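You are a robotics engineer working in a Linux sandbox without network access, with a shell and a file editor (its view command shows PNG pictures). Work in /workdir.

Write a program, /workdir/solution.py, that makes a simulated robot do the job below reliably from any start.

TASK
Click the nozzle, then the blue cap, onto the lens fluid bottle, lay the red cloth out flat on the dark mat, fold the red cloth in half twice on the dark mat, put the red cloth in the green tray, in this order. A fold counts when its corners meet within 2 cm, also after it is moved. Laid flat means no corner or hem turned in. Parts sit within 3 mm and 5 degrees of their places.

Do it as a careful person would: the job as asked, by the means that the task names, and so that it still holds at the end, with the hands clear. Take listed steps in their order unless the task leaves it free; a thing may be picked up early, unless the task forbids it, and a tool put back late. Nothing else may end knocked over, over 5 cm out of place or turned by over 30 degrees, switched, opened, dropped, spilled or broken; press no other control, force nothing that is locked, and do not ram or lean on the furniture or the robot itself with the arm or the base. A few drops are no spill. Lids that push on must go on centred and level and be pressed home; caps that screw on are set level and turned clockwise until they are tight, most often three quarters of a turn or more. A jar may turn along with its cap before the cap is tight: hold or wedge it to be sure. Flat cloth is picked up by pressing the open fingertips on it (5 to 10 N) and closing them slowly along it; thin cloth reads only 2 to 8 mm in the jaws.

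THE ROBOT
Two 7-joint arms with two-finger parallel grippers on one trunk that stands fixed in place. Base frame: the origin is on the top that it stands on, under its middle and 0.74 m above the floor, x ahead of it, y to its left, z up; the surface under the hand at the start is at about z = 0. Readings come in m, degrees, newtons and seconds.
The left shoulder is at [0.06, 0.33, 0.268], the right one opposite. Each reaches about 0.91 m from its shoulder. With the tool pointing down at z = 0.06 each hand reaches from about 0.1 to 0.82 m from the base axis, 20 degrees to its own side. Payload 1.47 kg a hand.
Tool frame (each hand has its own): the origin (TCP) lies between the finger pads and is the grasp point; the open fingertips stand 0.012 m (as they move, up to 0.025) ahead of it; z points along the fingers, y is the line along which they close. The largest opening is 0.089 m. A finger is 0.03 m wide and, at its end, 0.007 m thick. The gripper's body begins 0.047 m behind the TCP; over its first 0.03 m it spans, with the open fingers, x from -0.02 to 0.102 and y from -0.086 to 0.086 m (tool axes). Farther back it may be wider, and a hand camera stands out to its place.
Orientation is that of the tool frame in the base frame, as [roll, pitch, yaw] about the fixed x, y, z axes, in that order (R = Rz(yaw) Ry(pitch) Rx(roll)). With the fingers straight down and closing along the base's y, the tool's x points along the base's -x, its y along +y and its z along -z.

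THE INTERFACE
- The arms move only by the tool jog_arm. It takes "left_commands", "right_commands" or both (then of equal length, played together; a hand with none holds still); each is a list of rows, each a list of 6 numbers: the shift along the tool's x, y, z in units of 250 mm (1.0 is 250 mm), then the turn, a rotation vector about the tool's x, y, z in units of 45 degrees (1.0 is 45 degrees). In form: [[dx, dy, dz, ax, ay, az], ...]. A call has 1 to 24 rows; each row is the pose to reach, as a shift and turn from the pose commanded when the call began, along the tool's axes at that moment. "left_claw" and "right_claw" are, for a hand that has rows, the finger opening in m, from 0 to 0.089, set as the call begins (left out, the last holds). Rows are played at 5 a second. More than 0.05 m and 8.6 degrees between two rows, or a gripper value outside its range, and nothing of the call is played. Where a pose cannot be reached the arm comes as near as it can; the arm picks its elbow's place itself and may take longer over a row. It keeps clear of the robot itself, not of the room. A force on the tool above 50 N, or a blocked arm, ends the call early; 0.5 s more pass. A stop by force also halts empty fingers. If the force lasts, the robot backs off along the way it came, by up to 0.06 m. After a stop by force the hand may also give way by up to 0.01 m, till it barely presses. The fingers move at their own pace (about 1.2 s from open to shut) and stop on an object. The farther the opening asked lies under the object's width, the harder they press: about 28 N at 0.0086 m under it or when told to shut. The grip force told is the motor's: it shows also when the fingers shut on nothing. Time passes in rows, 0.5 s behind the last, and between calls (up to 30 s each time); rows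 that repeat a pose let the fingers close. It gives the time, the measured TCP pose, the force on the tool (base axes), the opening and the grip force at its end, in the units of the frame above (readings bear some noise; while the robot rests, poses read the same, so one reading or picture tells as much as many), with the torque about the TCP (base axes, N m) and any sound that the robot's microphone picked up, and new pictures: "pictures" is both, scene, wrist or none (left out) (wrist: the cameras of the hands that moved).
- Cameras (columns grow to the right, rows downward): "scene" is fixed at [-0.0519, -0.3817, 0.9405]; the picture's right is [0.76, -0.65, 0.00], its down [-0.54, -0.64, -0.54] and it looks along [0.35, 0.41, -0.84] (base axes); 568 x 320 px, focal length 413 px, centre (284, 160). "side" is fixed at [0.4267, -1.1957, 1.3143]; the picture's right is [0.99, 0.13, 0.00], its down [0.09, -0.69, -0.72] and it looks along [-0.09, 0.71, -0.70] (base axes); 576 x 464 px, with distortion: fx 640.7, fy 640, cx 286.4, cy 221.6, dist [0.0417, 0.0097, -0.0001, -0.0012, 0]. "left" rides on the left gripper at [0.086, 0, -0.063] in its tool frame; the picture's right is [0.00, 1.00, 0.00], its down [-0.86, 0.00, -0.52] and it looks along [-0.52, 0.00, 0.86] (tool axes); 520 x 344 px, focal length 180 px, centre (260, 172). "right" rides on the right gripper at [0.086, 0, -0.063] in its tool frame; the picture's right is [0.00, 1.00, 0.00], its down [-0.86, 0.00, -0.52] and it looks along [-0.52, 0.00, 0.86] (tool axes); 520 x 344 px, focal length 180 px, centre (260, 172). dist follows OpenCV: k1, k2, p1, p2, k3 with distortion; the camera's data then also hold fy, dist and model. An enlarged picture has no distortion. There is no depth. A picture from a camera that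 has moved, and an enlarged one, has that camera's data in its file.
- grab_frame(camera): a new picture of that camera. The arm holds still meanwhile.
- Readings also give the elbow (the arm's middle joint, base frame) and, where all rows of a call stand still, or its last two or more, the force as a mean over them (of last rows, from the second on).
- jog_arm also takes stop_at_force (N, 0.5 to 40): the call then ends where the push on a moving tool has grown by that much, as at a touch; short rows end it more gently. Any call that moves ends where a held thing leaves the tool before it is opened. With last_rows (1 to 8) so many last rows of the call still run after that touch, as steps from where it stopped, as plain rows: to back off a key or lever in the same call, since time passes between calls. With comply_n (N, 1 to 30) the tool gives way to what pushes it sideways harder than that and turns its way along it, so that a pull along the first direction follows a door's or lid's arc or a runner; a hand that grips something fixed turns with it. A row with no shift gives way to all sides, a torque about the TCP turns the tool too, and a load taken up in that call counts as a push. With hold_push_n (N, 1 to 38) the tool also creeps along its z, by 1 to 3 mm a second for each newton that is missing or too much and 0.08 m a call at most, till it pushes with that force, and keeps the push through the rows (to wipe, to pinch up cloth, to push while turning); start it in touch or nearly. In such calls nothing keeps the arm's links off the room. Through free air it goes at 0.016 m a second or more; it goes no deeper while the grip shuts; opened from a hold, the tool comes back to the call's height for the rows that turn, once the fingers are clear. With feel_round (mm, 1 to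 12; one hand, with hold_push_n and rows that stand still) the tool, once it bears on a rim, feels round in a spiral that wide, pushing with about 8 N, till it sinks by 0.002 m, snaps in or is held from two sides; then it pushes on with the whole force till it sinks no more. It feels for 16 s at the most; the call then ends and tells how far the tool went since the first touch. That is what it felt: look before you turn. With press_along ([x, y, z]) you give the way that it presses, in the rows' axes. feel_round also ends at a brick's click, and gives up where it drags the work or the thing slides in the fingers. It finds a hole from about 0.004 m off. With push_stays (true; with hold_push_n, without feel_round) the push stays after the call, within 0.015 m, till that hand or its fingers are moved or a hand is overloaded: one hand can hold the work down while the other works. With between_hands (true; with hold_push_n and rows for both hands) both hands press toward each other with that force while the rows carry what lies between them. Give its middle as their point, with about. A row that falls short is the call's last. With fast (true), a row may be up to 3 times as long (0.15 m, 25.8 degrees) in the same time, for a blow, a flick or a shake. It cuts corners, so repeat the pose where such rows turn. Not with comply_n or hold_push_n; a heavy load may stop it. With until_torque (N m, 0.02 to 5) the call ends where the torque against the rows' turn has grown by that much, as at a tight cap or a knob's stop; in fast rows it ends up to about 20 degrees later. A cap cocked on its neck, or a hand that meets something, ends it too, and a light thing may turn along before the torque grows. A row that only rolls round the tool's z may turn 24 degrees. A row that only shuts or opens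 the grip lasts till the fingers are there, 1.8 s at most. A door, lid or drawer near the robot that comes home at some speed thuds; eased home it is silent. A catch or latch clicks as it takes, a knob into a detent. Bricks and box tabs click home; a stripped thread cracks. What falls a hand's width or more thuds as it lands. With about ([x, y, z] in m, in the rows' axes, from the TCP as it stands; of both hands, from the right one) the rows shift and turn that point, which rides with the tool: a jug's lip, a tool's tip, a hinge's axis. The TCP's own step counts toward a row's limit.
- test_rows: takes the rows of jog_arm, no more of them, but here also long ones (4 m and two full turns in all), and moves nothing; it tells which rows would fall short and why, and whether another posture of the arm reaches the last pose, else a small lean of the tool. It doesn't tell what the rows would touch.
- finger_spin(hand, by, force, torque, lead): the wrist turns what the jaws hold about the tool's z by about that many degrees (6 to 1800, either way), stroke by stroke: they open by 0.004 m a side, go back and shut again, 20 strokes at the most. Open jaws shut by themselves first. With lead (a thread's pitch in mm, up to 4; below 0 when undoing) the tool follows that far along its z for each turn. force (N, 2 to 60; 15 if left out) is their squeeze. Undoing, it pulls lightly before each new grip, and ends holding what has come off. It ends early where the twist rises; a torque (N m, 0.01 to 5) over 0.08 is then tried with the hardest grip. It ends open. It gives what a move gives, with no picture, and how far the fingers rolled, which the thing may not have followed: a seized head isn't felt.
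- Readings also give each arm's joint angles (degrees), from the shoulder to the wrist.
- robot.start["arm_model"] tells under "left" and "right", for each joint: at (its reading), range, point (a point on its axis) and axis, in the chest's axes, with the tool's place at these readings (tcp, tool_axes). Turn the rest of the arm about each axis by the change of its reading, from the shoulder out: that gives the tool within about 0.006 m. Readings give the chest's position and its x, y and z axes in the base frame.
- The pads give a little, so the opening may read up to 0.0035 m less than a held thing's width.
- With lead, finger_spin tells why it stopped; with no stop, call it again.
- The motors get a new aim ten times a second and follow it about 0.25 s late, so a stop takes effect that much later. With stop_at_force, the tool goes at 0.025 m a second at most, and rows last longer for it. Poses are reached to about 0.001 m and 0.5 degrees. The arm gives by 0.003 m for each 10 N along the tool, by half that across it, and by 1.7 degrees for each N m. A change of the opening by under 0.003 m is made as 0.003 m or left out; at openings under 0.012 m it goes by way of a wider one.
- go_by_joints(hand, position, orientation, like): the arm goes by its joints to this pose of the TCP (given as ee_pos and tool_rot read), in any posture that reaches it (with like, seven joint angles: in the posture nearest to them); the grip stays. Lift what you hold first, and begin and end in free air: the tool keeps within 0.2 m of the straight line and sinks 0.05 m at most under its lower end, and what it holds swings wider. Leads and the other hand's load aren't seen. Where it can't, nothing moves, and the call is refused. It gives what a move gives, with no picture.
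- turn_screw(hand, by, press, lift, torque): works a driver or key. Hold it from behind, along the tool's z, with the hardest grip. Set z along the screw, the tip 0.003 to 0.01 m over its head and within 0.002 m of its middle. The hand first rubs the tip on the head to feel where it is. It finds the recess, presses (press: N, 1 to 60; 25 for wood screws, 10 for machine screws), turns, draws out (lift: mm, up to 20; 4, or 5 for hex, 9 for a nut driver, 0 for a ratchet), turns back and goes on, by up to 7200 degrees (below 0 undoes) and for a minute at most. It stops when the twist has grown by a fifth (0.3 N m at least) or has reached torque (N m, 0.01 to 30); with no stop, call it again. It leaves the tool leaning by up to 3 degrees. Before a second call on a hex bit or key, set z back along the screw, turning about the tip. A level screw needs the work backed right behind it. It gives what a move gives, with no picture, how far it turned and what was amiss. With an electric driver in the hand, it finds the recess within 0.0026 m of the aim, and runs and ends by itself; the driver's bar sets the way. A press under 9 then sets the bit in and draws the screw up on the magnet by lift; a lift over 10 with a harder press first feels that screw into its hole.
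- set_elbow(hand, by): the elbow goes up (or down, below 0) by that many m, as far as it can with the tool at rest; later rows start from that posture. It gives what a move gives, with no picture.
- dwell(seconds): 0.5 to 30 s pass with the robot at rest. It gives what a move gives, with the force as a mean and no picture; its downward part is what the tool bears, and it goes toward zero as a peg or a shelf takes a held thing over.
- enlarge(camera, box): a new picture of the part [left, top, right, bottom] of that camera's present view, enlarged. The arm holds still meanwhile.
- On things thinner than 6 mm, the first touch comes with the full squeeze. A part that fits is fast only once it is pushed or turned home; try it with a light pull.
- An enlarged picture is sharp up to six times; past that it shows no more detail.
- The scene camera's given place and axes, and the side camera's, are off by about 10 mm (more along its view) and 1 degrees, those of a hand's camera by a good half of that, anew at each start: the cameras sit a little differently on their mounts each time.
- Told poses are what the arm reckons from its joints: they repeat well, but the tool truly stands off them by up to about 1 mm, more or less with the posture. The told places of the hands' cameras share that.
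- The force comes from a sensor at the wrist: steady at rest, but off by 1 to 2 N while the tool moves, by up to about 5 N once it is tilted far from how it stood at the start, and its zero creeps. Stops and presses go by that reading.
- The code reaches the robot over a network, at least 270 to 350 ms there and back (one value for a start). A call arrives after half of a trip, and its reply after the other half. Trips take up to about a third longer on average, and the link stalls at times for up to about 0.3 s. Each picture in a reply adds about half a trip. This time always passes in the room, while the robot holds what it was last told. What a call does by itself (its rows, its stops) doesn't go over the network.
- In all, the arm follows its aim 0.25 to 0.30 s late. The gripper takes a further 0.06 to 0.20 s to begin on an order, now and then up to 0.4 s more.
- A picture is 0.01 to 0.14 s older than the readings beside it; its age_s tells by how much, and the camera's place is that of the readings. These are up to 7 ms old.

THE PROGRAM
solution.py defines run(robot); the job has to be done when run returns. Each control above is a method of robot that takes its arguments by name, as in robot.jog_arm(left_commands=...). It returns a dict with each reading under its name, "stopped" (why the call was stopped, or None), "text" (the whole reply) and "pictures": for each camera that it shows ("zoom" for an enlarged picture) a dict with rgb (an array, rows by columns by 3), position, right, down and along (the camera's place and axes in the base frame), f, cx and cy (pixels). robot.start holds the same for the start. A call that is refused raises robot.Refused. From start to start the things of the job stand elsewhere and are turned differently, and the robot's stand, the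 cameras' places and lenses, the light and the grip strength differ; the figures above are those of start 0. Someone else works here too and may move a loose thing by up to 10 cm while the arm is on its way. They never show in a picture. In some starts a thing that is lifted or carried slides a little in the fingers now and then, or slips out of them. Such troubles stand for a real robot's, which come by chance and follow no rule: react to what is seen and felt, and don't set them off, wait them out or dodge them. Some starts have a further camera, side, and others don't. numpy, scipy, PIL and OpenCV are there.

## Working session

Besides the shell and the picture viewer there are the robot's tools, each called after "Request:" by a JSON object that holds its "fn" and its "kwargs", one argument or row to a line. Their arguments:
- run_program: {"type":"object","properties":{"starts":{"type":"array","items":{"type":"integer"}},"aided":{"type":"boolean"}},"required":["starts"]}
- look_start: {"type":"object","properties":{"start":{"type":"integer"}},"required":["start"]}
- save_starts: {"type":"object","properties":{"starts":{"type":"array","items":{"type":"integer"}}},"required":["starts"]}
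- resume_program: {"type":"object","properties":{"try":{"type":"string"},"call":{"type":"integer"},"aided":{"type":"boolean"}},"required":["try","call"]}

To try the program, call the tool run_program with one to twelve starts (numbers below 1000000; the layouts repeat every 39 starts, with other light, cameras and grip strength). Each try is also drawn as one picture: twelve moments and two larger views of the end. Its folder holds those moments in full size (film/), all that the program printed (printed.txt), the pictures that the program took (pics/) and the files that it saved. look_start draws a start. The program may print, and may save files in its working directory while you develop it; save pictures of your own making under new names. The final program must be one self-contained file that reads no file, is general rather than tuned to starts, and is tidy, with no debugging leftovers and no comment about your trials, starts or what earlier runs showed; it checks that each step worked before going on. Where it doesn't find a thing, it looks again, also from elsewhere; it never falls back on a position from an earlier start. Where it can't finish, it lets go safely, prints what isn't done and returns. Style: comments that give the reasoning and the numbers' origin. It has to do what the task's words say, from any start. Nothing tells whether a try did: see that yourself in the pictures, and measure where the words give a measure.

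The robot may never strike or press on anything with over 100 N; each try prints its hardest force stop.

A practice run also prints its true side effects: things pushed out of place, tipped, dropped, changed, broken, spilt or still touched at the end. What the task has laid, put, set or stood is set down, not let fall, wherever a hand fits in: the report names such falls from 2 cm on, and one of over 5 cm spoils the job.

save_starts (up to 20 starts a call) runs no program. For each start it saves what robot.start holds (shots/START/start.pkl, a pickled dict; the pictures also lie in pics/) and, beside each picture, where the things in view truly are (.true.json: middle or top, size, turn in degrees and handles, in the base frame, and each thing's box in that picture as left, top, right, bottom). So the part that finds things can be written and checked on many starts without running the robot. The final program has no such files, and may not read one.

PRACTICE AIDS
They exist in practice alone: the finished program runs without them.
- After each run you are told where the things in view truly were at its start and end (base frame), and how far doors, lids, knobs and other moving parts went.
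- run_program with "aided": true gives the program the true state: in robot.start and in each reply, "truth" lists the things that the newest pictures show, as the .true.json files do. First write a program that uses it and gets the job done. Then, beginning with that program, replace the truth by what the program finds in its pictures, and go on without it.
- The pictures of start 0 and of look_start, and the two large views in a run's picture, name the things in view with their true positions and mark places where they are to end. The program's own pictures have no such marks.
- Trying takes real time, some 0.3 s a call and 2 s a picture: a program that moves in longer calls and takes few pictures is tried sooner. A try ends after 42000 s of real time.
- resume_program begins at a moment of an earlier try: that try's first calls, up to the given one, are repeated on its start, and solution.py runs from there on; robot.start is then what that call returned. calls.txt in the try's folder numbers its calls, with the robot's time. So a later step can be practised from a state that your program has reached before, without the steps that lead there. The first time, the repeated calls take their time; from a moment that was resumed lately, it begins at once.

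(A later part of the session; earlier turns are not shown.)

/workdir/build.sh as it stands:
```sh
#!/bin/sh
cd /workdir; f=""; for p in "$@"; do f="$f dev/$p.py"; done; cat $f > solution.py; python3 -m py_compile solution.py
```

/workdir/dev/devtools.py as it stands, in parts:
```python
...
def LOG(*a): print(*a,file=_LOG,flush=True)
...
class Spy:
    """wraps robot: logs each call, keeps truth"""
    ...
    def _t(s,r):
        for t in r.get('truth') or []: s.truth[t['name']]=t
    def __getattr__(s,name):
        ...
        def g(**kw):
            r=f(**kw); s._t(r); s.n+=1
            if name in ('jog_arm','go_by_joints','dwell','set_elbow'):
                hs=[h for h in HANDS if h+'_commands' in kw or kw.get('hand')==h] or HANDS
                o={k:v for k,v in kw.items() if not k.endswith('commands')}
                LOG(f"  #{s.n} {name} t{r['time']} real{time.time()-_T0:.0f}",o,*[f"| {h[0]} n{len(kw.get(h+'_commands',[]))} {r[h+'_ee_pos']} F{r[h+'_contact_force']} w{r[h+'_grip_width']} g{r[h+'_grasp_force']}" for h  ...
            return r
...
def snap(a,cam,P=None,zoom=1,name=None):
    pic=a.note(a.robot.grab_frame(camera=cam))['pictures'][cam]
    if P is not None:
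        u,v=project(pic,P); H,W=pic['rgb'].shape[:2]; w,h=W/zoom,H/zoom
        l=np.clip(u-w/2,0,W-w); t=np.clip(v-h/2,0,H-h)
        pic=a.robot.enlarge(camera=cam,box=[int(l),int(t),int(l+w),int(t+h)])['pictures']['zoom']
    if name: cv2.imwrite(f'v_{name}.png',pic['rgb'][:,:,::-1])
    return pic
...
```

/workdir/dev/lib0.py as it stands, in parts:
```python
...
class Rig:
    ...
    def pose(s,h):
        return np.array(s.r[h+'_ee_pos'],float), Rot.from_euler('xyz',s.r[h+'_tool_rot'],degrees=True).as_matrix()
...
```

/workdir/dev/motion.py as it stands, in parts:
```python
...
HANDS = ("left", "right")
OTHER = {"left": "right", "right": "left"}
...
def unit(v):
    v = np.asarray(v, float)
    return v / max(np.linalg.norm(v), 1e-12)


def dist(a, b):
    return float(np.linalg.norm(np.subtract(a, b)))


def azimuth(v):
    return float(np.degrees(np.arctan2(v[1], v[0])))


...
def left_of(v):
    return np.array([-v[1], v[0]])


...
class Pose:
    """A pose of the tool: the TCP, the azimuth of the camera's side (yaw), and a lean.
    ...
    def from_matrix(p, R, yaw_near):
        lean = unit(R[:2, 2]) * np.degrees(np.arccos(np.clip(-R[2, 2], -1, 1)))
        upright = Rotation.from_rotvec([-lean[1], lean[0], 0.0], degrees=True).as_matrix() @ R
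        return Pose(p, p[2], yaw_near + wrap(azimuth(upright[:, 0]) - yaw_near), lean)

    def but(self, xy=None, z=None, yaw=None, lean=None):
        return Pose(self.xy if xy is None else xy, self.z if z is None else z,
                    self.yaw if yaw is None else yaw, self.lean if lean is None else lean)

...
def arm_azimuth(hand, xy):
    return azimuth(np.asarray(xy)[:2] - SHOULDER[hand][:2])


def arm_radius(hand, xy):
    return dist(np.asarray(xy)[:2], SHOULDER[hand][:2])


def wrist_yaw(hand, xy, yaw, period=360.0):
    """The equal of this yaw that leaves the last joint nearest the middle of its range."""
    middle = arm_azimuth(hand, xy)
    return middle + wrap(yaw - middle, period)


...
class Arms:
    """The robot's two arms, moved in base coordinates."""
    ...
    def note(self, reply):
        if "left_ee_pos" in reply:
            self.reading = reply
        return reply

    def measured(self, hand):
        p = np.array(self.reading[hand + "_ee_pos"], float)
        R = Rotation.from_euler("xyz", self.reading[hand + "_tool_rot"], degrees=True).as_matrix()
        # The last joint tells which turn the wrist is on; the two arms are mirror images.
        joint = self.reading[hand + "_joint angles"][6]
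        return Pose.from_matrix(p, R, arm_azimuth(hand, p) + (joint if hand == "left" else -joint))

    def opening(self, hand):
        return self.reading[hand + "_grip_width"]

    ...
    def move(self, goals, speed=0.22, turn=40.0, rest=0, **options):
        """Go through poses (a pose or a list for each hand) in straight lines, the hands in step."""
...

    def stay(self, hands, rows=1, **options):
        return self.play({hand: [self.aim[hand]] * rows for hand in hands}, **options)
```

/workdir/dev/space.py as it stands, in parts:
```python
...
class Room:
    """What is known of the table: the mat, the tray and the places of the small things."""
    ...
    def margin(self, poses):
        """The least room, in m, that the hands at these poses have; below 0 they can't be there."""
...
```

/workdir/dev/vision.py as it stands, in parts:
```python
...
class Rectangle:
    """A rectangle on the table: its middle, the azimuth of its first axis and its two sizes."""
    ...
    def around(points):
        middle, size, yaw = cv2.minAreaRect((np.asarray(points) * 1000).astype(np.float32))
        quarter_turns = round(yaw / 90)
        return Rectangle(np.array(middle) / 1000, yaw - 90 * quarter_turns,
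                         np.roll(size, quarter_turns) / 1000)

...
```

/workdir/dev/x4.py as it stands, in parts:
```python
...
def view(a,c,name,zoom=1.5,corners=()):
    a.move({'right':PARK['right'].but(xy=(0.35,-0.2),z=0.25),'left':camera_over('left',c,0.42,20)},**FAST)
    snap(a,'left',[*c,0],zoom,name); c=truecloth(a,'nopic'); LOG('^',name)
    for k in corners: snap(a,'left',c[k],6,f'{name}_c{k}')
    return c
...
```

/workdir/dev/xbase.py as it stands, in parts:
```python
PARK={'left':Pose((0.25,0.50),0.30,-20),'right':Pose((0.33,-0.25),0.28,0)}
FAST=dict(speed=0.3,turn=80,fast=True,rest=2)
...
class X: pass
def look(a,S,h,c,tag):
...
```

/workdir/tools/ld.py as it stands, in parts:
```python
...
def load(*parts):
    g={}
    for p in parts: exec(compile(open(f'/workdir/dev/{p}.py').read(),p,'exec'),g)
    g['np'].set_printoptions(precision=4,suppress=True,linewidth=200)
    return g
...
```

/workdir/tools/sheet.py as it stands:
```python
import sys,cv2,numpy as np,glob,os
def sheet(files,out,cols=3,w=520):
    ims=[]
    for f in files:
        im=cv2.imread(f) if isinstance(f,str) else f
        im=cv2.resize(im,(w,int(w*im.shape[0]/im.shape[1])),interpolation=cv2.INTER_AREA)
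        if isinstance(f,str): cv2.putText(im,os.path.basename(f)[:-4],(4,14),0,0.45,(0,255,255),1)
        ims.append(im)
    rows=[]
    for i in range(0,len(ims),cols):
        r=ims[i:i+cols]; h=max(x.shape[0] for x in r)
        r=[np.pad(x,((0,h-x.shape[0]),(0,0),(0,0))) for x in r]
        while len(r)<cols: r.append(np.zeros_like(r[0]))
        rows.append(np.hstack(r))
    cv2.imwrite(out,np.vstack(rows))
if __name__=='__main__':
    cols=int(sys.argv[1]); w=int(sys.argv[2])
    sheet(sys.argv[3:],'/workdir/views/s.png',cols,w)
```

View /workdir/views/s.png

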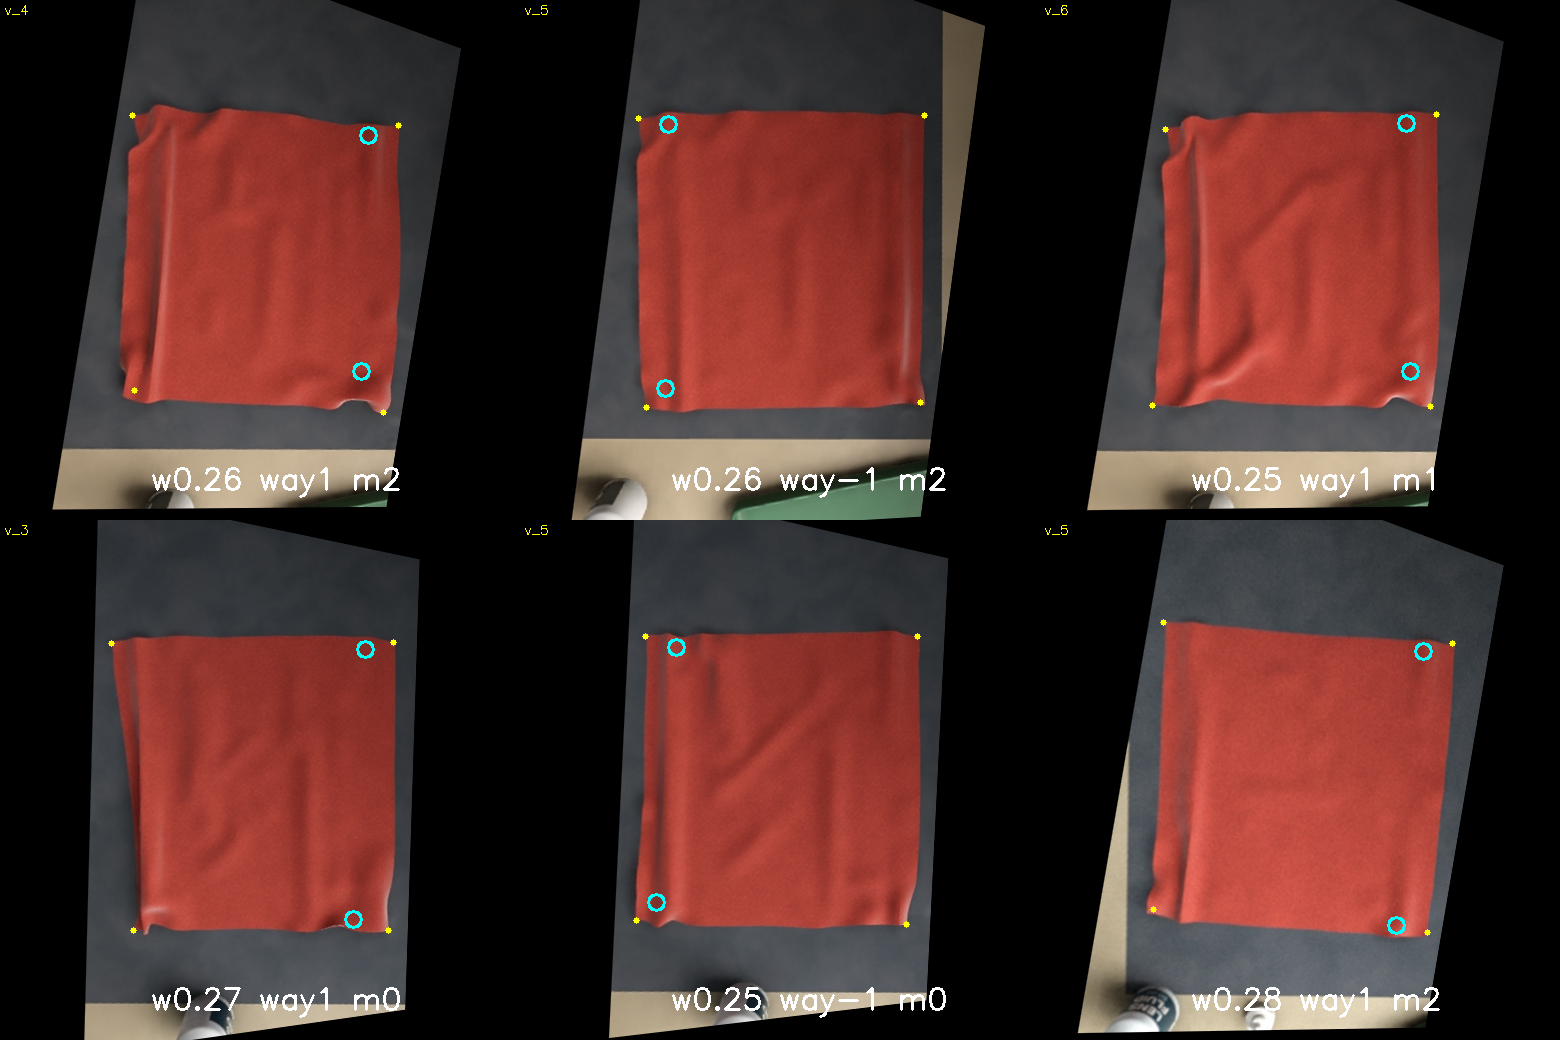

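```bash
cd /workdir
cat > dev/x7.py <<'E'
def resume(robot,run):
    a=Arms(Spy(robot)) if 'left_ee_pos' in robot.start else None
    if a is None:
        r=robot.grab_frame(camera='scene'); sp=Spy(robot); sp.start=r; sp._t(r); a=Arms(sp)
    S=X(); S.F=7; S.m,mid,yaw,size,S.C=pickle.load(open(f'/workdir/runs/{run}/calib.pkl','rb'))
    snap(a,'scene'); T=a.robot.truth
    room=Room(); room.mat=Rectangle(mid,yaw,size); room.tray=Rectangle(T['green tray']['centre'][:2],T['green tray']['yaw'],(0.222,0.222)); room.things['bottle']=np.array(T['lens fluid bottle']['centre'][:2])
    return a,S,room
def corners(a,tag='',name=None,P=None):
    snap(a,'scene'); t=a.robot.truth['red cloth']; C=np.array(t['own_corners'])
    if name: snap(a,'scene',P if P is not None else C.mean(0),2.2,name)
    LOG('CORNERS',tag,C.tolist(),'open',t['lies_open'],'top',t['top_z'],'d',[round(dist(C[i],C[j]),3) for i,j in ((0,1),(1,2),(2,3),(3,0),(0,2),(1,3))]); return C
def pinch2(a,P,F,op=0.045):
    hs=list(P); st=lambda:[(a.opening(h),a.reading[h+'_grasp_force']) for h in hs]
    a.move({h:P[h].but(z=0.045) for h in hs},claw=op)
    for h in hs: a.move({h:P[h].but(z=0.01)},speed=0.025,stop_at_force=3)
    a.stay(hs,2,claw=0.0055,hold_push_n=F); r0=st()
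    a.stay(hs,1,claw=0.0); r1=st()
    a.move({h:a.aim[h].but(z=0.05) for h in hs},speed=0.1,rest=1)
    LOG('PINCH',F,op,r0,r1,st())
def centre_fold(a,room,g,yaws,way,F,tag,lean=0,op=0.045,half=0.15):
    """g: hand->xy ; way: unit vec lay direction"""
    out={h:unit(g[h]-g[OTHER[h]]) for h in HANDS}
    P={h:Pose(g[h],0.026,wrist_yaw(h,g[h],yaws[h]),-out[h]*lean) for h in HANDS}; LOG('MARGIN',room.margin(P))
    a.move({h:P[h].but(z=0.15,xy=g[h]+out[h]*0.03) for h in HANDS},**FAST)
    pinch2(a,P,F,op)
    at=lambda s,z,e=0.0:{h:P[h].but(xy=g[h]+way*s+out[h]*e,z=z) for h in HANDS}
    a.move(at(0,0.10)); a.move(at(0,0.10,0.03),speed=0.025,stop_at_force=2); e=(dist(a.aim['left'].xy,a.aim['right'].xy)-dist(*g.values()))/2-0.003; LOG('e',e)
    a.move({h:[at(0,0.20,e)[h],at(-0.10,0.21,e)[h]] for h in HANDS},speed=0.12,rest=3); corners(a,tag+' hung',tag+'a')
    a.move({h:[at(s,z,e)[h] for s,z in ((-0.07,0.175),(0.07,0.05),(0.10,0.032))] for h in HANDS},speed=0.12)
    a.stay(HANDS,2,claw=0.02)
    a.move({h:[at(s,z,e)[h] for s,z in ((0.125,0.04),(0.13,0.15))] for h in HANDS},speed=0.1)
E
cat > dev/r7.py <<'E'
def run(robot):
    a,S,room=resume(robot,'012_start2')
    C=corners(a,'flat')[:,:2]; c=C.mean(0); o=np.argsort(C[:,1]); L,R=C[o[2:]].mean(0),C[o[:2]].mean(0); u=unit(L-R)
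    a.move(PARK,**FAST)
    centre_fold(a,room,{'left':L-u*0.015,'right':R+u*0.015},{'left':azimuth(u),'right':azimuth(-u)},-left_of(u),7,'f1')
    sh=look(a,S,'left',c,'1'); C=corners(a,'fold1')
    r=Rectangle.around(sh.line); LOG(r.middle,r.yaw,r.size); u=r.axes[0]; g={'left':r.middle+u*(r.size[0]/2-0.015),'right':r.middle-u*(r.size[0]/2-0.018)}
    a.move({'left':PARK['left']},**FAST)
    centre_fold(a,room,g,{'left':azimuth(u),'right':azimuth(-u)},left_of(u),9,'f2')
    sh=look(a,S,'left',c,'2'); C=corners(a,'fold2')
E
./build.sh motion vision space clothsee devtools xbase x7 r7
```

```text
(no output)
```

Request:
{"fn": "resume_program", "kwargs": {
  "try": "012_start2",
  "call": 130,
  "aided": true
}}

```text
start 2: the program ran to its end; ended at 350 s after 46 calls; force stops 0; side effects: none; picture: runs/013_start2/film.png
truly, at the start (base frame, m): lens fluid bottle middle [0.338, -0.168, 0.037], turned -85.0 degrees; white dropper nozzle middle [0.229, -0.148, 0.014], turned 170.0 degrees; blue dropper cap middle [0.201, -0.196, 0.01], turned -138.0 degrees; red cloth middle [0.278, -0.351, 0.017], its own corners [[0.198, -0.278, 0.005], [0.236, -0.343, 0.001], [0.272, -0.481, 0.001], [0.382, -0.324, 0.003]], 29% lying open; dark mat top [0.405, 0.13, 0.0], turned 90.0 degrees; cloth tray top [0.564, -0.263, 0.004], turned -82.0 degrees; green tray middle [0.564, -0.263, 0.011], turned -82.0 degrees; pegged wooden platter middle [0.305, -0.67, 0.019], turned -90.0 degrees; window handle middle [0.779, -0.594, 0.537], turned to 0.0 degrees (shut 0.0, open 90.0)
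truly, at the end (base frame, m): lens fluid bottle middle [0.338, -0.168, 0.037], turned -85.0 degrees; white dropper nozzle middle [0.229, -0.148, 0.014], turned 170.0 degrees; blue dropper cap middle [0.201, -0.196, 0.01], turned -138.0 degrees; red cloth middle [0.413, 0.152, 0.006], its own corners [[0.331, 0.103, 0.001], [0.406, 0.093, 0.002], [0.387, 0.053, 0.001], [0.343, 0.085, 0.002]], 29% lying open; dark mat top [0.405, 0.13, 0.0], turned 90.0 degrees; cloth tray top [0.564, -0.263, 0.004], turned -82.0 degrees; green tray middle [0.564, -0.263, 0.011], turned -82.0 degrees
truly, parts that move: window handle turns from 0 (shut) to 90 (open) degrees: 0 at the start, 0 to 0 on the way, 0 at the end
```

```bash
cd /workdir && grep -vE "^  #" runs/013_start2/log.txt | cut -c1-250; grep -E "stopped|reach|left the" runs/013_start2/log.txt | cut -c1-300 | head; python3 tools/sheet.py 4 400 runs/013_start2/v_{f1a,1,f2a,2}.png
```

```text
CORNERS flat [[0.219, 0.257, 0.001], [0.505, 0.254, 0.001], [0.512, -0.029, 0.001], [0.225, -0.032, 0.004]] open 0.98 top 0.01 d [0.286, 0.283, 0.287, 0.289, 0.409, 0.4]
MARGIN 0.009604615848545347
PINCH 7 0.045 [(0.004, 0.0), (0.0044, 0.1)] [(0.0021, 27.5), (0.0021, 27.6)] [(0.0021, 27.6), (0.0021, 28.2)]
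e 0.0030169427185108314
CORNERS f1 hung [[0.267, 0.258, 0.053], [0.268, 0.247, 0.052], [0.274, -0.037, 0.055], [0.273, -0.032, 0.054]] open 0.09 top 0.199 d [0.011, 0.284, 0.005, 0.29, 0.295, 0.279]
LOOK 1 (344, 520, 3) area 0.49 open 0.49 top 0.013 [[0.332, 0.259, 0.002], [0.336, 0.255, 0.002], [0.342, -0.034, 0.001], [0.338, -0.03, 0.006]] [(None, 86), (None, 84), (0, 93), (3, 93)]
CORNERS fold1 [[0.332, 0.259, 0.002], [0.336, 0.255, 0.002], [0.342, -0.034, 0.001], [0.338, -0.03, 0.006]] open 0.49 top 0.013 d [0.006, 0.289, 0.008, 0.289, 0.293, 0.285]
[0.4053 0.1127] 0.9975457787513733 [0.1502 0.3021]
MARGIN -0.052115535428257274
PINCH 9 0.045 [(0.0044, 3.0), (0.004, 0.0)] [(0.0044, 3.1), (0.0021, 27.9)] [(0.0025, 28.3), (0.0021, 28.1)]
e 0.0005436204040884058
CORNERS f2 hung [[0.341, 0.03, 0.051], [0.397, 0.043, 0.022], [0.394, 0.017, 0.019], [0.345, 0.01, 0.054]] open 0.09 top 0.199 d [0.064, 0.026, 0.061, 0.021, 0.063, 0.069]
LOOK 2 (344, 520, 3) area 0.28 open 0.29 top 0.029 [[0.331, 0.103, 0.001], [0.406, 0.093, 0.002], [0.387, 0.053, 0.001], [0.343, 0.085, 0.002]] [(None, 93), (None, 98), (None, 88), (0, 167), (3, 133), (2, 96)]
CORNERS fold2 [[0.331, 0.103, 0.001], [0.406, 0.093, 0.002], [0.387, 0.053, 0.001], [0.343, 0.085, 0.002]] open 0.29 top 0.029 d [0.076, 0.044, 0.054, 0.022, 0.075, 0.064]
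  #6 jog_arm t272.7 real684 {'stop_at_force': 3} | l n7 [0.3638, 0.2407, 0.0246] F[-0.5, 0.5, 3.5] w0.0431 g0.5 stops so far: 2 / stopped in row 6 (left hand): the force on the tool changed by as much as was asked; the commanded pose now lies on the row's line, as far along as the tool got
  #7 jog_arm t274.9 real692 {'stop_at_force': 3} | r n7 [0.3691, -0.0155, 0.0249] F[0.4, -0.1, 1.2] w0.0448 g0.1 stops so far: 2 / stopped in row 6 (right hand): the force on the tool changed by as much as was asked; the commanded pose now lies on the row's line, as far along as the tool got
  #12 jog_arm t283.8 real725 {'stop_at_force': 2} | l n6 [0.3613, 0.2468, 0.1003] F[0.3, -1.9, -0.1] w0.0021 g27.9 | r n6 [0.3689, -0.0212, 0.1009] F[0.4, 2.0, -0.1] w0.0021 g27.5 stops so far: 2 / stopped in row 3 (right hand): the force on the tool changed by as much as was asked; the commanded po
  #25 jog_arm t305.5 real776 {'fast': True} | l n9 [0.2599, 0.4327, 0.3046] F[0.1, 0.2, -0.2] w0.0887 g0.1 the left forearm leant on something, up to 52 N / hardest press of base, trunk or arm so far: 46 N / stops so far: 3 / stopped in row 8 (left hand): the arm was blocked (forearm on something ou
  #28 jog_arm t313.3 real784 {'stop_at_force': 3} | l n7 [0.4659, 0.1128, 0.0253] F[-0.2, 0.3, 0.8] w0.0448 g0.1 hardest press of base, trunk or arm so far: 46 N / stops so far: 3 / stopped in row 6 (left hand): the force on the tool changed by as much as was asked; the commanded pose now lies on th
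  #29 jog_arm t315.3 real791 {'stop_at_force': 3} | r n7 [0.3475, 0.1121, 0.0258] F[0.6, 0.3, 1.4] w0.0448 g0.1 hardest press of base, trunk or arm so far: 46 N / stops so far: 3 / stopped in row 6 (right hand): the force on the tool changed by as much as was asked; the commanded pose now lies on th
  #34 jog_arm t328.8 real867 {'stop_at_force': 2} | l n7 [0.4701, 0.1139, 0.0996] F[-0.7, 0.3, 0.0] w0.0025 g27.8 | r n7 [0.3458, 0.112, 0.101] F[1.7, -0.1, -0.4] w0.0021 g28.1 hardest press of base, trunk or arm so far: 46 N / stops so far: 3 / stopped in row 3 (left hand): the force on the tool ch
```

View /workdir/views/s.png

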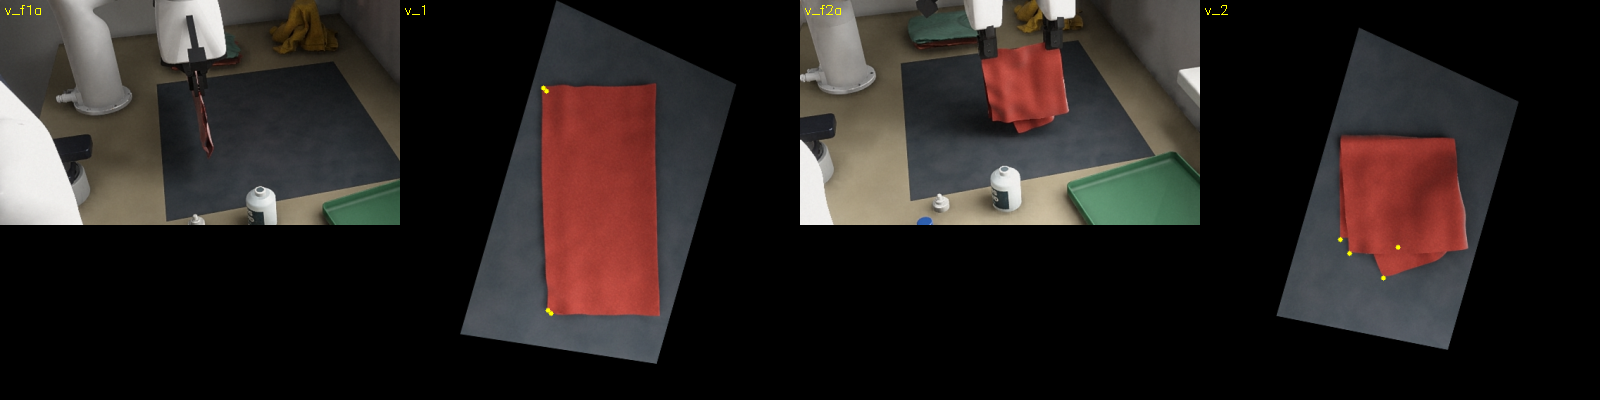

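```bash
cd /workdir && grep -E "^  #(2[0-7]) " runs/013_start2/log.txt | cut -c1-520; sed -n 148,158p runs/013_start2/calls.txt; tail -5 runs/013_start2/printed.txt
```

```text
  #20 jog_arm t298.8 real770 {'fast': True, 'left_claw': 0.089, 'right_claw': 0.089} | l n8 [0.4927, 0.2463, 0.1995] F[0.2, 0.3, -0.5] w0.0887 g0.0 | r n8 [0.3304, -0.2502, 0.2797] F[0.5, 0.2, 0.0] w0.0887 g0.1 stops so far: 2
  #21 jog_arm t301.7 real772 {'fast': True, 'left_claw': 0.089} | l n10 [0.3011, 0.1305, 0.3362] F[0.2, 0.3, -0.1] w0.0887 g0.0 stops so far: 2
  #25 jog_arm t305.5 real776 {'fast': True} | l n9 [0.2599, 0.4327, 0.3046] F[0.1, 0.2, -0.2] w0.0887 g0.1 the left forearm leant on something, up to 52 N / hardest press of base, trunk or arm so far: 46 N / stops so far: 3 / stopped in row 8 (left hand): the arm was blocked (forearm on something outside); the commanded pose is now the measured one
  #26 jog_arm t309.2 real779 {'fast': True} | l n14 [0.4952, 0.115, 0.1499] F[-0.3, 0.1, -0.1] w0.0887 g0.0 | r n14 [0.3166, 0.1112, 0.1495] F[0.4, 0.2, 0.0] w0.0887 g0.1 the left forearm leant on something, up to 46 N / hardest press of base, trunk or arm so far: 46 N / stops so far: 3
  #27 jog_arm t311.2 real780 {'left_claw': 0.045, 'right_claw': 0.045} | l n3 [0.4654, 0.1137, 0.0449] F[0.1, 0.1, 0.0] w0.0448 g0.1 | r n3 [0.3472, 0.1117, 0.0448] F[0.7, 0.3, -0.1] w0.0448 g0.1 hardest press of base, trunk or arm so far: 46 N / stops so far: 3
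148 293.9 s jog_arm
149 296.4 s jog_arm
150 298.8 s jog_arm
151 301.7 s jog_arm
152 302.0 s grab_frame
153 302.5 s enlarge
154 303.1 s grab_frame
155 305.5 s jog_arm
156 309.2 s jog_arm
157 311.2 s jog_arm
158 313.3 s jog_arm
```

View /workdir/runs/013_start2/film.png

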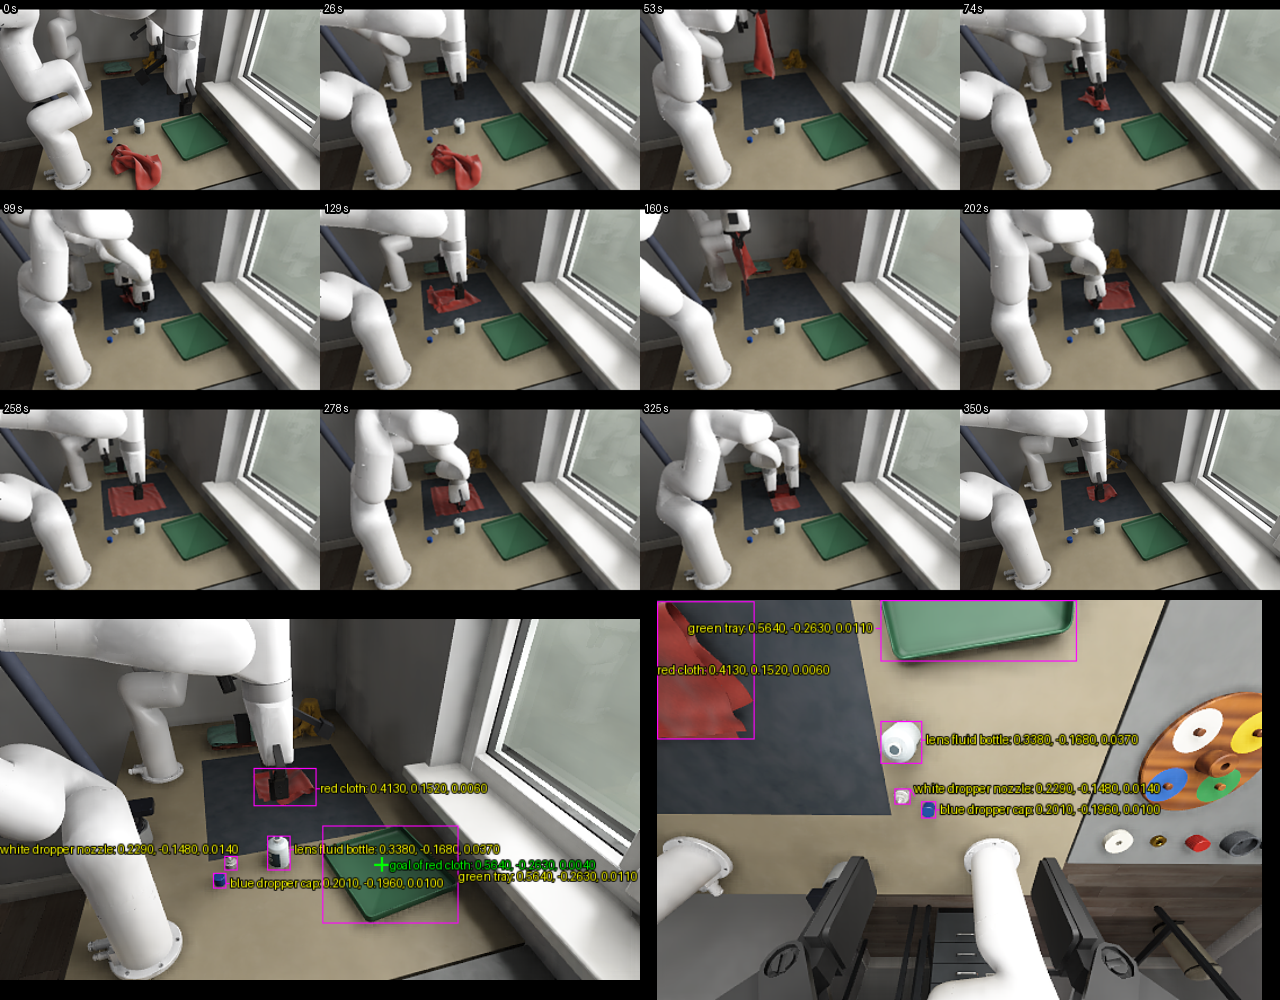

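```bash
cd /workdir && grep -l -E "leant|blocked" runs/*/log.txt; grep -h -E "leant|blocked" runs/01[0-2]*/log.txt | cut -c1-330 | head -8; python3 - <<'E'
import pickle,numpy as np
s=pickle.load(open('shots/2/start.pkl','rb'))
for h in ('left','right'):
    m=s['arm_model'][h]; print(h,s[h+'_joint angles'],s[h+'_elbow'])
    print(m if not isinstance(m,dict) else {k:v for k,v in m.items()})
E
```

```text
runs/010_start17/log.txt
runs/012_start19/log.txt
runs/012_start2/log.txt
runs/012_start7/log.txt
runs/012_start9/log.txt
runs/013_start2/log.txt
  #30 jog_arm t63.3 real122 {'left_claw': 0.04, 'right_claw': 0.04} | l n2 [0.4211, 0.3629, 0.0492] F[0.4, -0.3, 0.3] w0.0399 g0.1 | r n2 [0.2822, 0.2844, 0.0367] F[-1.2, 0.6, -0.3] w0.0399 g0.1 the left wrist leant on something, up to 58 N / hardest press of base, trunk or arm so far: 57 N / stops so far: 1 / stopped in row 2 (
  #128 jog_arm t269.7 real523 {'hold_push_n': 5, 'left_claw': 0.055, 'right_claw': 0.055} | l n6 [0.3058, 0.2988, 0.0961] F[0.2, -0.4, 0.0] w0.0548 g0.0 | r n6 [0.236, 0.0234, 0.0414] F[-0.2, 0.1, -0.1] w0.0548 g0.0 stops so far: 1 / stopped in row 6 (left hand): the arm was blocked; the commanded pose is now the measured one
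  #105 jog_arm t218.9 real430 {'hold_push_n': 5, 'left_claw': 0.055, 'right_claw': 0.055} | l n6 [0.2842, 0.2306, 0.0623] F[-0.2, -0.1, 0.0] w0.0543 g0.1 | r n6 [0.2348, -0.0403, 0.0288] F[0.4, 0.2, -0.2] w0.0553 g0.1 stops so far: 1 / stopped in row 6 (left hand): the arm was blocked; the commanded pose is now the measured one
  #106 jog_arm t219.9 real431 {} | l n5 [0.2639, 0.2357, 0.048] F[0.2, 0.2, -0.1] w0.0543 g0.1 | r n5 [0.2355, -0.0401, 0.0291] F[0.6, 0.2, -0.5] w0.0553 g0.1 stops so far: 2 / stopped in row 2 (left hand): the arm was blocked (arm near the robot's body); the commanded pose is now the measured one
  #79 jog_arm t173.0 real355 {'hold_push_n': 5, 'left_claw': 0.055, 'right_claw': 0.055} | l n6 [0.2727, 0.22, 0.0578] F[0.0, 0.0, 0.4] w0.0549 g0.0 | r n6 [0.2297, 0.0007, 0.0249] F[0.4, -0.1, -0.5] w0.0543 g0.0 stops so far: 1 / stopped in row 6 (left hand): the arm was blocked; the commanded pose is now the measured one
  #118 jog_arm t244.4 real458 {'hold_push_n': 5, 'left_claw': 0.055, 'right_claw': 0.055} | l n6 [0.2833, 0.3837, 0.0795] F[-0.1, -0.1, 0.2] w0.0548 g0.1 | r n6 [0.2301, 0.0891, 0.0418] F[0.0, -0.4, -0.4] w0.0548 g0.0 stops so far: 1 / stopped in row 6 (left hand): the arm was blocked; the commanded pose is now the measured one
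left [27.9, 7.3, 11.7, 96.0, -1.5, 76.9, -140.3] [0.133, 0.279, 0.552]
{'at': [27.9, 7.33, 11.66, 95.99, -1.55, 76.94, -140.28], 'range': [[-175.0, 175.0], [-116.0, 118.0], [-175.0, 175.0], [-3.0, 181.0], [-175.0, 175.0], [-95.0, 178.0], [-175.0, 175.0]], 'point': [[0.06, 0.33, 0.0], [0.06, 0.33, 0.0], [0.093, 0.3125, 0.2906], [0.1331, 0.2793, 0.2841], [0.4042, 0.056, 0.2815], [0.4042, 0.056, 0.2815], [0.4624, 0.0075, 0.1844]], 'axis': [[0.0, 0.0, -1.0], [0.4679, 0.8838, 0.0], [-0.1127, 0.0597, -0.9918], [0.6355, 0.7717, -0.0258], [-0.7479, 0.6235, 0.2278], [0.6404, 0.768, 0.0005], [0.0011, -0.0016, 1.0]], 'slides': [False, False, False, False, False, False, False], 'tcp': [0.4623, 0.0077, 0.0346], 'tool_axes': [[-1.0, 0.0018, 0.0011], [0.0018, 1.0, 0.0016], [-0.0011, 0.0016, -1.0]]}
right [-61.7, -26.8, 33.4, 117.9, 14.4, 85.1, 147.5] [0.0409, -0.2352, 0.5491]
{'at': [-61.7, -26.75, 33.43, 117.91, 14.41, 85.07, 147.54], 'range': [[-175.0, 175.0], [-116.0, 118.0], [-175.0, 175.0], [-3.0, 181.0], [-175.0, 175.0], [-95.0, 178.0], [-175.0, 175.0]], 'point': [[0.06, -0.33, 0.0], [0.06, -0.33, 0.0], [-0.0025, -0.2139, 0.2617], [0.0415, -0.2346, 0.2814], [0.3453, -0.4049, 0.3267], [0.3453, -0.4049, 0.3267], [0.4094, -0.4456, 0.2297]], 'axis': [[0.0, 0.0, 1.0], [0.8805, 0.4741, 0.0], [-0.2134, 0.3963, 0.893], [0.5015, 0.8288, -0.248], [0.8408, -0.5345, -0.0861], [0.5365, 0.8439, -0.0001], [-0.0001, 0.0, -1.0]], 'slides': [False, False, False, False, False, False, False], 'tcp': [0.4094, -0.4456, 0.0799], 'tool_axes': [[-1.0, -0.0003, 0.0001], [-0.0003, 1.0, 0.0], [-0.0001, 0.0, -1.0]]}
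```

```bash
cd /workdir
python3 - <<'E'
s=open('dev/devtools.py').read()
s=s.replace("g{r[h+'_grasp_force']}\" for h in hs]","g{r[h+'_grasp_force']} J{[round(j) for j in r[h+'_joint angles']]}\" for h in hs]")
open('dev/devtools.py','w').write(s)
E
cat > dev/r7.py <<'E'
def run(robot):
    a,S,room=resume(robot,'012_start2')
    LOG([(a.reading[h+'_joint angles'],a.reading[h+'_elbow']) for h in HANDS])
    for h in HANDS: a.note(a.robot.set_elbow(hand=h,by=0.3))
    LOG([(a.reading[h+'_joint angles'],a.reading[h+'_elbow']) for h in HANDS])
    a.move({'left':PARK['left']},**FAST)
    h='right'
    for i,(y,F,op,dx) in enumerate(((0.025,20,0.045,0.018),(0.199,35,0.045,0.018),(0.112,3,0.045,0.018),(0.112,15,0.085,0.018))):
        P=Pose((0.336+dx,y),0.026,wrist_yaw(h,(0.35,y),180))
        a.move({h:P.but(z=0.12)},**FAST)
        pinch2(a,{h:P},F,op); a.move({h:P.but(z=0.075)},rest=2); snap(a,'scene',(0.35,y,0.02),6,f'{i}'); LOG(a.opening(h))
        a.move({h:P.but(z=0.03)}); a.move({h:P.but(z=0.01)},speed=0.025,stop_at_force=3); a.stay([h],3,claw=op+0.004,hold_push_n=5); a.move({h:P.but(z=0.12)},rest=1)
E
./build.sh motion vision space clothsee devtools xbase x7 r7
```

```text
(no output)
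```

Request:
{"fn": "resume_program", "kwargs": {
  "try": "013_start2",
  "call": 154,
  "aided": true
}}

```text
start 2: the program ran to its end; ended at 404 s after 56 calls; force stops 0; side effects: none; picture: runs/014_start2/film.png
truly, at the start (base frame, m): lens fluid bottle middle [0.338, -0.168, 0.037], turned -85.0 degrees; white dropper nozzle middle [0.229, -0.148, 0.014], turned 170.0 degrees; blue dropper cap middle [0.201, -0.196, 0.01], turned -138.0 degrees; red cloth middle [0.278, -0.351, 0.017], its own corners [[0.198, -0.278, 0.005], [0.236, -0.343, 0.001], [0.272, -0.481, 0.001], [0.382, -0.324, 0.003]], 29% lying open; dark mat top [0.405, 0.13, 0.0], turned 90.0 degrees; cloth tray top [0.564, -0.263, 0.004], turned -82.0 degrees; green tray middle [0.564, -0.263, 0.011], turned -82.0 degrees; pegged wooden platter middle [0.305, -0.67, 0.019], turned -90.0 degrees; window handle middle [0.779, -0.594, 0.537], turned to 0.0 degrees (shut 0.0, open 90.0)
truly, at the end (base frame, m): lens fluid bottle middle [0.338, -0.168, 0.037], turned -85.0 degrees; white dropper nozzle middle [0.229, -0.148, 0.014], turned 170.0 degrees; blue dropper cap middle [0.201, -0.196, 0.01], turned -138.0 degrees; red cloth middle [0.375, 0.128, 0.007], its own corners [[0.283, 0.214, 0.001], [0.305, 0.238, 0.006], [0.292, 0.05, 0.003], [0.324, 0.061, 0.002]], 39% lying open; dark mat top [0.405, 0.13, 0.0], turned 90.0 degrees; cloth tray top [0.564, -0.263, 0.004], turned -82.0 degrees; folded green t-shirt middle [0.305, 0.501, 0.03], turned -89.0 degrees; folded orange t-shirt middle [0.311, 0.506, 0.01], turned -91.0 degrees; small yellow t-shirt middle [0.589, 0.52, 0.035], its own corners (two of the hem, then the upper outer ends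) [[0.491, 0.498, 0.002], [0.581, 0.484, 0.001], [0.66, 0.449, 0.001], [0.554, 0.618, 0.001]], the middle of its top edge [0.686, 0.559, 0.008], 23% lying open; green tray middle [0.564, -0.263, 0.011], turned -82.0 degrees
truly, parts that move: window handle turns from 0 (shut) to 90 (open) degrees: 0 at the start, 0 to 0 on the way, 0 at the end
```

```bash
cd /workdir; d=$(ls -d runs/014*); grep -vE "^  #" $d/log.txt | cut -c1-250; sed -n 2,5p $d/log.txt | cut -c1-400; python3 tools/sheet.py 4 400 $d/v_*.png
```

```text
[([-87.6, 53.1, 151.2, 137.1, -35.2, 84.5, 58.1], [0.0939, 0.535, 0.481]), ([3.4, -40.2, 9.9, 142.3, 6.5, 77.4, 9.3], [-0.0901, -0.3301, 0.525])]
[([-107.7, 46.8, 162.0, 138.5, -23.8, 76.7, 46.6], [0.021, 0.506, 0.505]), ([3.4, -40.2, 9.9, 142.3, 6.5, 77.4, 9.3], [-0.0901, -0.3301, 0.525])]
PINCH 20 0.045 [(0.0055, 5.3)] [(0.0055, 5.2)] [(0.0021, 27.4)]
0.0021
PINCH 35 0.045 [(0.0108, 18.9)] [(0.0108, 19.0)] [(0.0104, 17.5)]
0.0101
PINCH 3 0.045 [(0.0051, 1.9)] [(0.0025, 27.6)] [(0.0025, 28.1)]
0.0025
PINCH 15 0.085 [(0.0076, 7.5)] [(0.0076, 7.7)] [(0.0032, 28.4)]
0.0032
  #2 set_elbow t305.2 real109 {'hand': 'left', 'by': 0.3} | l n0 [0.3012, 0.1305, 0.3359] F[0.1, 0.3, -0.1] w0.0887 g0.1 J[-108, 47, 162, 138, -24, 77, 46] left hand out of reach, approached as far as the arm can: row 1 / stops so far: 2
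  #3 set_elbow t306.3 real110 {'hand': 'right', 'by': 0.3} | r n0 [0.3303, -0.2502, 0.2796] F[0.7, 0.1, 0.0] w0.0887 g0.0 J[3, -40, 10, 142, 6, 77, 9] right hand out of reach, approached as far as the arm can: row 1 / stops so far: 2
[([-107.7, 46.8, 162.0, 138.5, -23.8, 76.7, 46.6], [0.021, 0.506, 0.505]), ([3.4, -40.2, 9.9, 142.3, 6.5, 77.4, 9.3], [-0.0901, -0.3301, 0.525])]
  #4 jog_arm t309.0 real112 {'fast': True} | l n9 [0.2506, 0.4993, 0.2983] F[0.2, 0.1, -0.6] w0.0887 g0.0 J[-128, 87, 141, 136, -46, 120, 2] stops so far: 2
```

View /workdir/views/s.png

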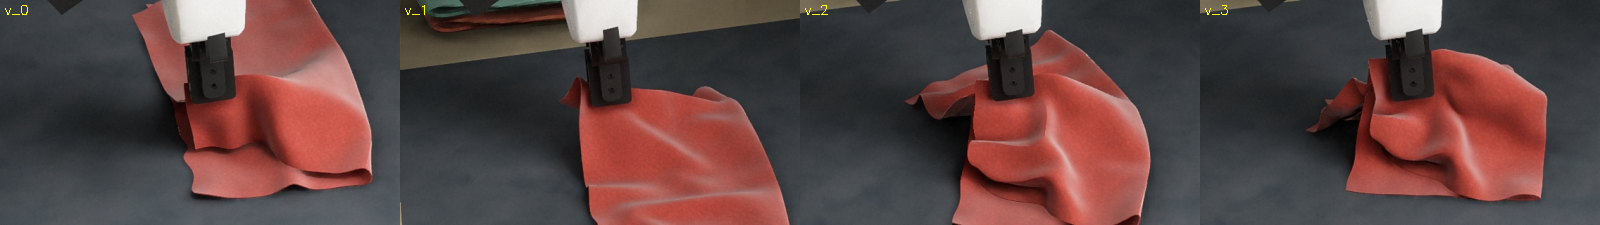

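```bash
cd /workdir && python3 tools/sheet.py 2 700 runs/014_start2/v_{0,1}.png; grep -E "^  #(1[7-9]|2[0-9]) " runs/014_start2/log.txt | cut -c1-200; cat start0/pics/000_right.json | head -c 600
```

```text
  #17 jog_arm t336.0 real200 {} | r n4 [0.3537, 0.0241, 0.1182] F[0.5, 0.1, -0.3] w0.0485 g0.1 J[35, 7, 15, 128, -2, 45, -128] stops so far: 2
  #18 jog_arm t337.9 real202 {'fast': True} | r n5 [0.3533, 0.1989, 0.1196] F[0.6, 0.0, 0.0] w0.0485 g0.1 J[47, 33, 18, 91, -11, 58, -112] stops so far: 2
  #19 jog_arm t339.4 real203 {'right_claw': 0.045} | r n2 [0.3539, 0.1992, 0.0445] F[0.7, 0.1, -0.3] w0.0445 g0.0 J[49, 40, 15, 94, -13, 48, -112] stops so far: 2
  #20 jog_arm t341.4 real207 {'stop_at_force': 3} | r n7 [0.3537, 0.1993, 0.0258] F[0.6, 0.4, 1.2] w0.0448 g0.3 J[49, 42, 15, 94, -13, 46, -111] stops so far: 2 / stopped in row 6 (right hand): the fo
  #21 jog_arm t343.7 real219 {'hold_push_n': 35, 'right_claw': 0.0055} | r n2 [0.3578, 0.2075, 0.0267] F[-1.9, -5.0, 35.4] w0.0108 g18.9 J[49, 42, 15, 92, -14, 46, -111] stops so far: 2
  #22 jog_arm t344.8 real226 {'right_claw': 0.0} | r n1 [0.3578, 0.2075, 0.0267] F[-2.0, -4.9, 35.4] w0.0108 g19.0 J[49, 42, 15, 92, -14, 46, -111] stops so far: 2
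  #23 jog_arm t346.3 real233 {} | r n3 [0.3546, 0.2007, 0.0273] F[0.7, 0.7, 4.5] w0.0104 g17.5 J[49, 42, 15, 93, -14, 47, -111] stops so far: 2
  #24 jog_arm t347.9 real241 {} | r n4 [0.3528, 0.1974, 0.0725] F[0.6, 0.1, 0.0] w0.0101 g16.5 J[47, 37, 16, 93, -12, 52, -111] stops so far: 2
  #27 jog_arm t350.2 real249 {} | r n2 [0.3531, 0.1984, 0.0276] F[0.4, 1.0, 8.4] w0.0101 g17.2 J[48, 42, 16, 94, -14, 47, -110] stops so far: 2
  #28 jog_arm t351.6 real256 {'stop_at_force': 3} | r n4 [0.353, 0.1979, 0.0275] F[0.9, 0.6, 2.3] w0.0021 g27.8 J[48, 41, 16, 94, -14, 47, -110] stops so far: 2 / stopped in row 2 (right hand): the fo
  #29 jog_arm t353.8 real265 {'hold_push_n': 5, 'right_claw': 0.049} | r n3 [0.3536, 0.1988, 0.0254] F[0.2, -0.2, 3.8] w0.0488 g0.3 J[48, 42, 16, 94, -14, 46, -110] stops so far: 2
{"position": [0.2891, -0.2692, 0.3868], "right": [-0.0012, 1.0, 0.0], "down": [0.8556, 0.0011, 0.5177], "along": [0.5177, 0.0008, -0.8556], "f": 180.4, "cx": 260.0, "cy": 172.0, "age_s": 0.048}
```

View /workdir/views/s.png

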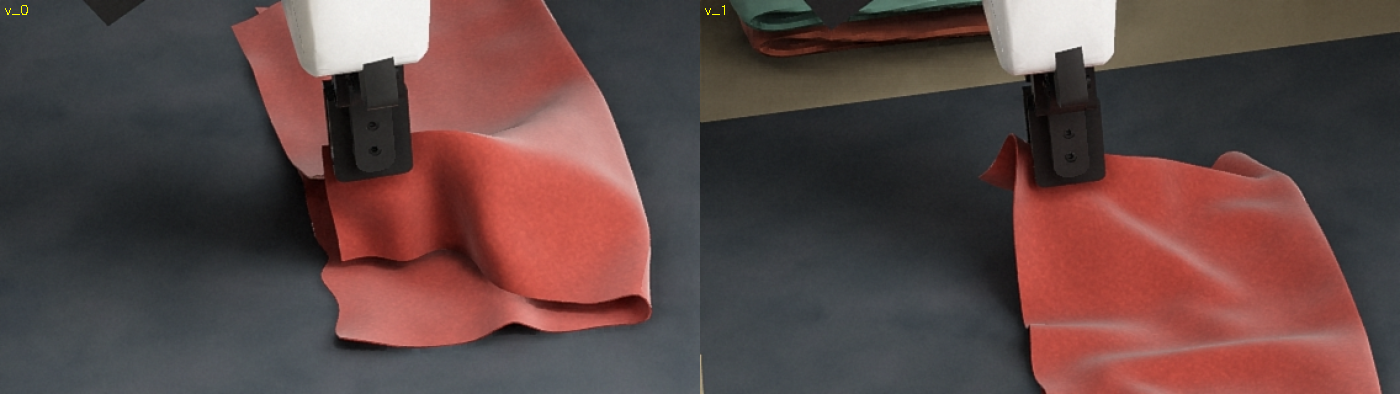

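```bash
cd /workdir
python3 - <<'E'
s=open('dev/motion.py').read()
s=s.replace('''    def stay(self, hands''','''    def swing(self, hand, pose):
        """Go through free air by the joints, to the posture with the elbow straight up.

        Left to themselves over many moves, the elbows wander outward until they meet a wall.
        """
        side = 1 if hand == "right" else -1
        bearing, radius = arm_azimuth(hand, pose.xy), arm_radius(hand, pose.xy)
        # Shoulder, elbow and wrist pitch need only be rough; these hold for a hand held high.
        like = [side * bearing, 170 * (radius - 0.47), 0, 195 - 190 * radius, 0, 75, side * (bearing - pose.yaw)]
        turn = Rotation.from_matrix(pose.R).as_euler("xyz", degrees=True)
        reply = self.note(self.robot.go_by_joints(hand=hand, position=pose.p.tolist(), orientation=turn.tolist(),
                                                  like=[float(angle) for angle in like]))
        self.aim[hand] = self.measured(hand)
        self.pushed.discard(hand)
        return not reply["stopped"]

    def stay(self, hands''')
open('dev/motion.py','w').write(s)
s=open('dev/x7.py').read()
s=s.replace('''    a.stay(hs,2,claw=0.0055,hold_push_n=F); r0=st()
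''','''    if isinstance(F,dict):
        for h in hs: a.stay([h],3,hold_push_n=F[h]); a.stay([h],2,claw=0.0055,hold_push_n=F[h])
    else: a.stay(hs,2,claw=0.0055,hold_push_n=F)
    r0=st()
''').replace("    a.move({h:a.aim[h].but(z=0.05) for h in hs},speed=0.1,rest=1)","    a.move({h:a.aim[h].but(z=0.06) for h in hs},speed=0.1,rest=1)")
open('dev/x7.py','w').write(s)
E
cat > dev/r7.py <<'E'
def run(robot):
    a,S,room=resume(robot,'012_start2')
    a.swing('left',Pose((0.40,0.25),0.3,-20)); a.swing('right',Pose((0.33,-0.2),0.3,30))
    r=Rectangle((0.4053+0.004,0.1127),1.0,(0.146,0.30)); u=r.axes[0]; g={'left':r.middle+u*(r.size[0]/2-0.015),'right':r.middle-u*(r.size[0]/2-0.018)}
    centre_fold(a,room,g,{'left':azimuth(u),'right':azimuth(-u)},left_of(u),{'left':9,'right':35},'f2')
    sh=look(a,S,'left',r.middle,'2'); C=corners(a,'fold2')
E
./build.sh motion vision space clothsee devtools xbase x7 r7
```

```text
(no output)
```

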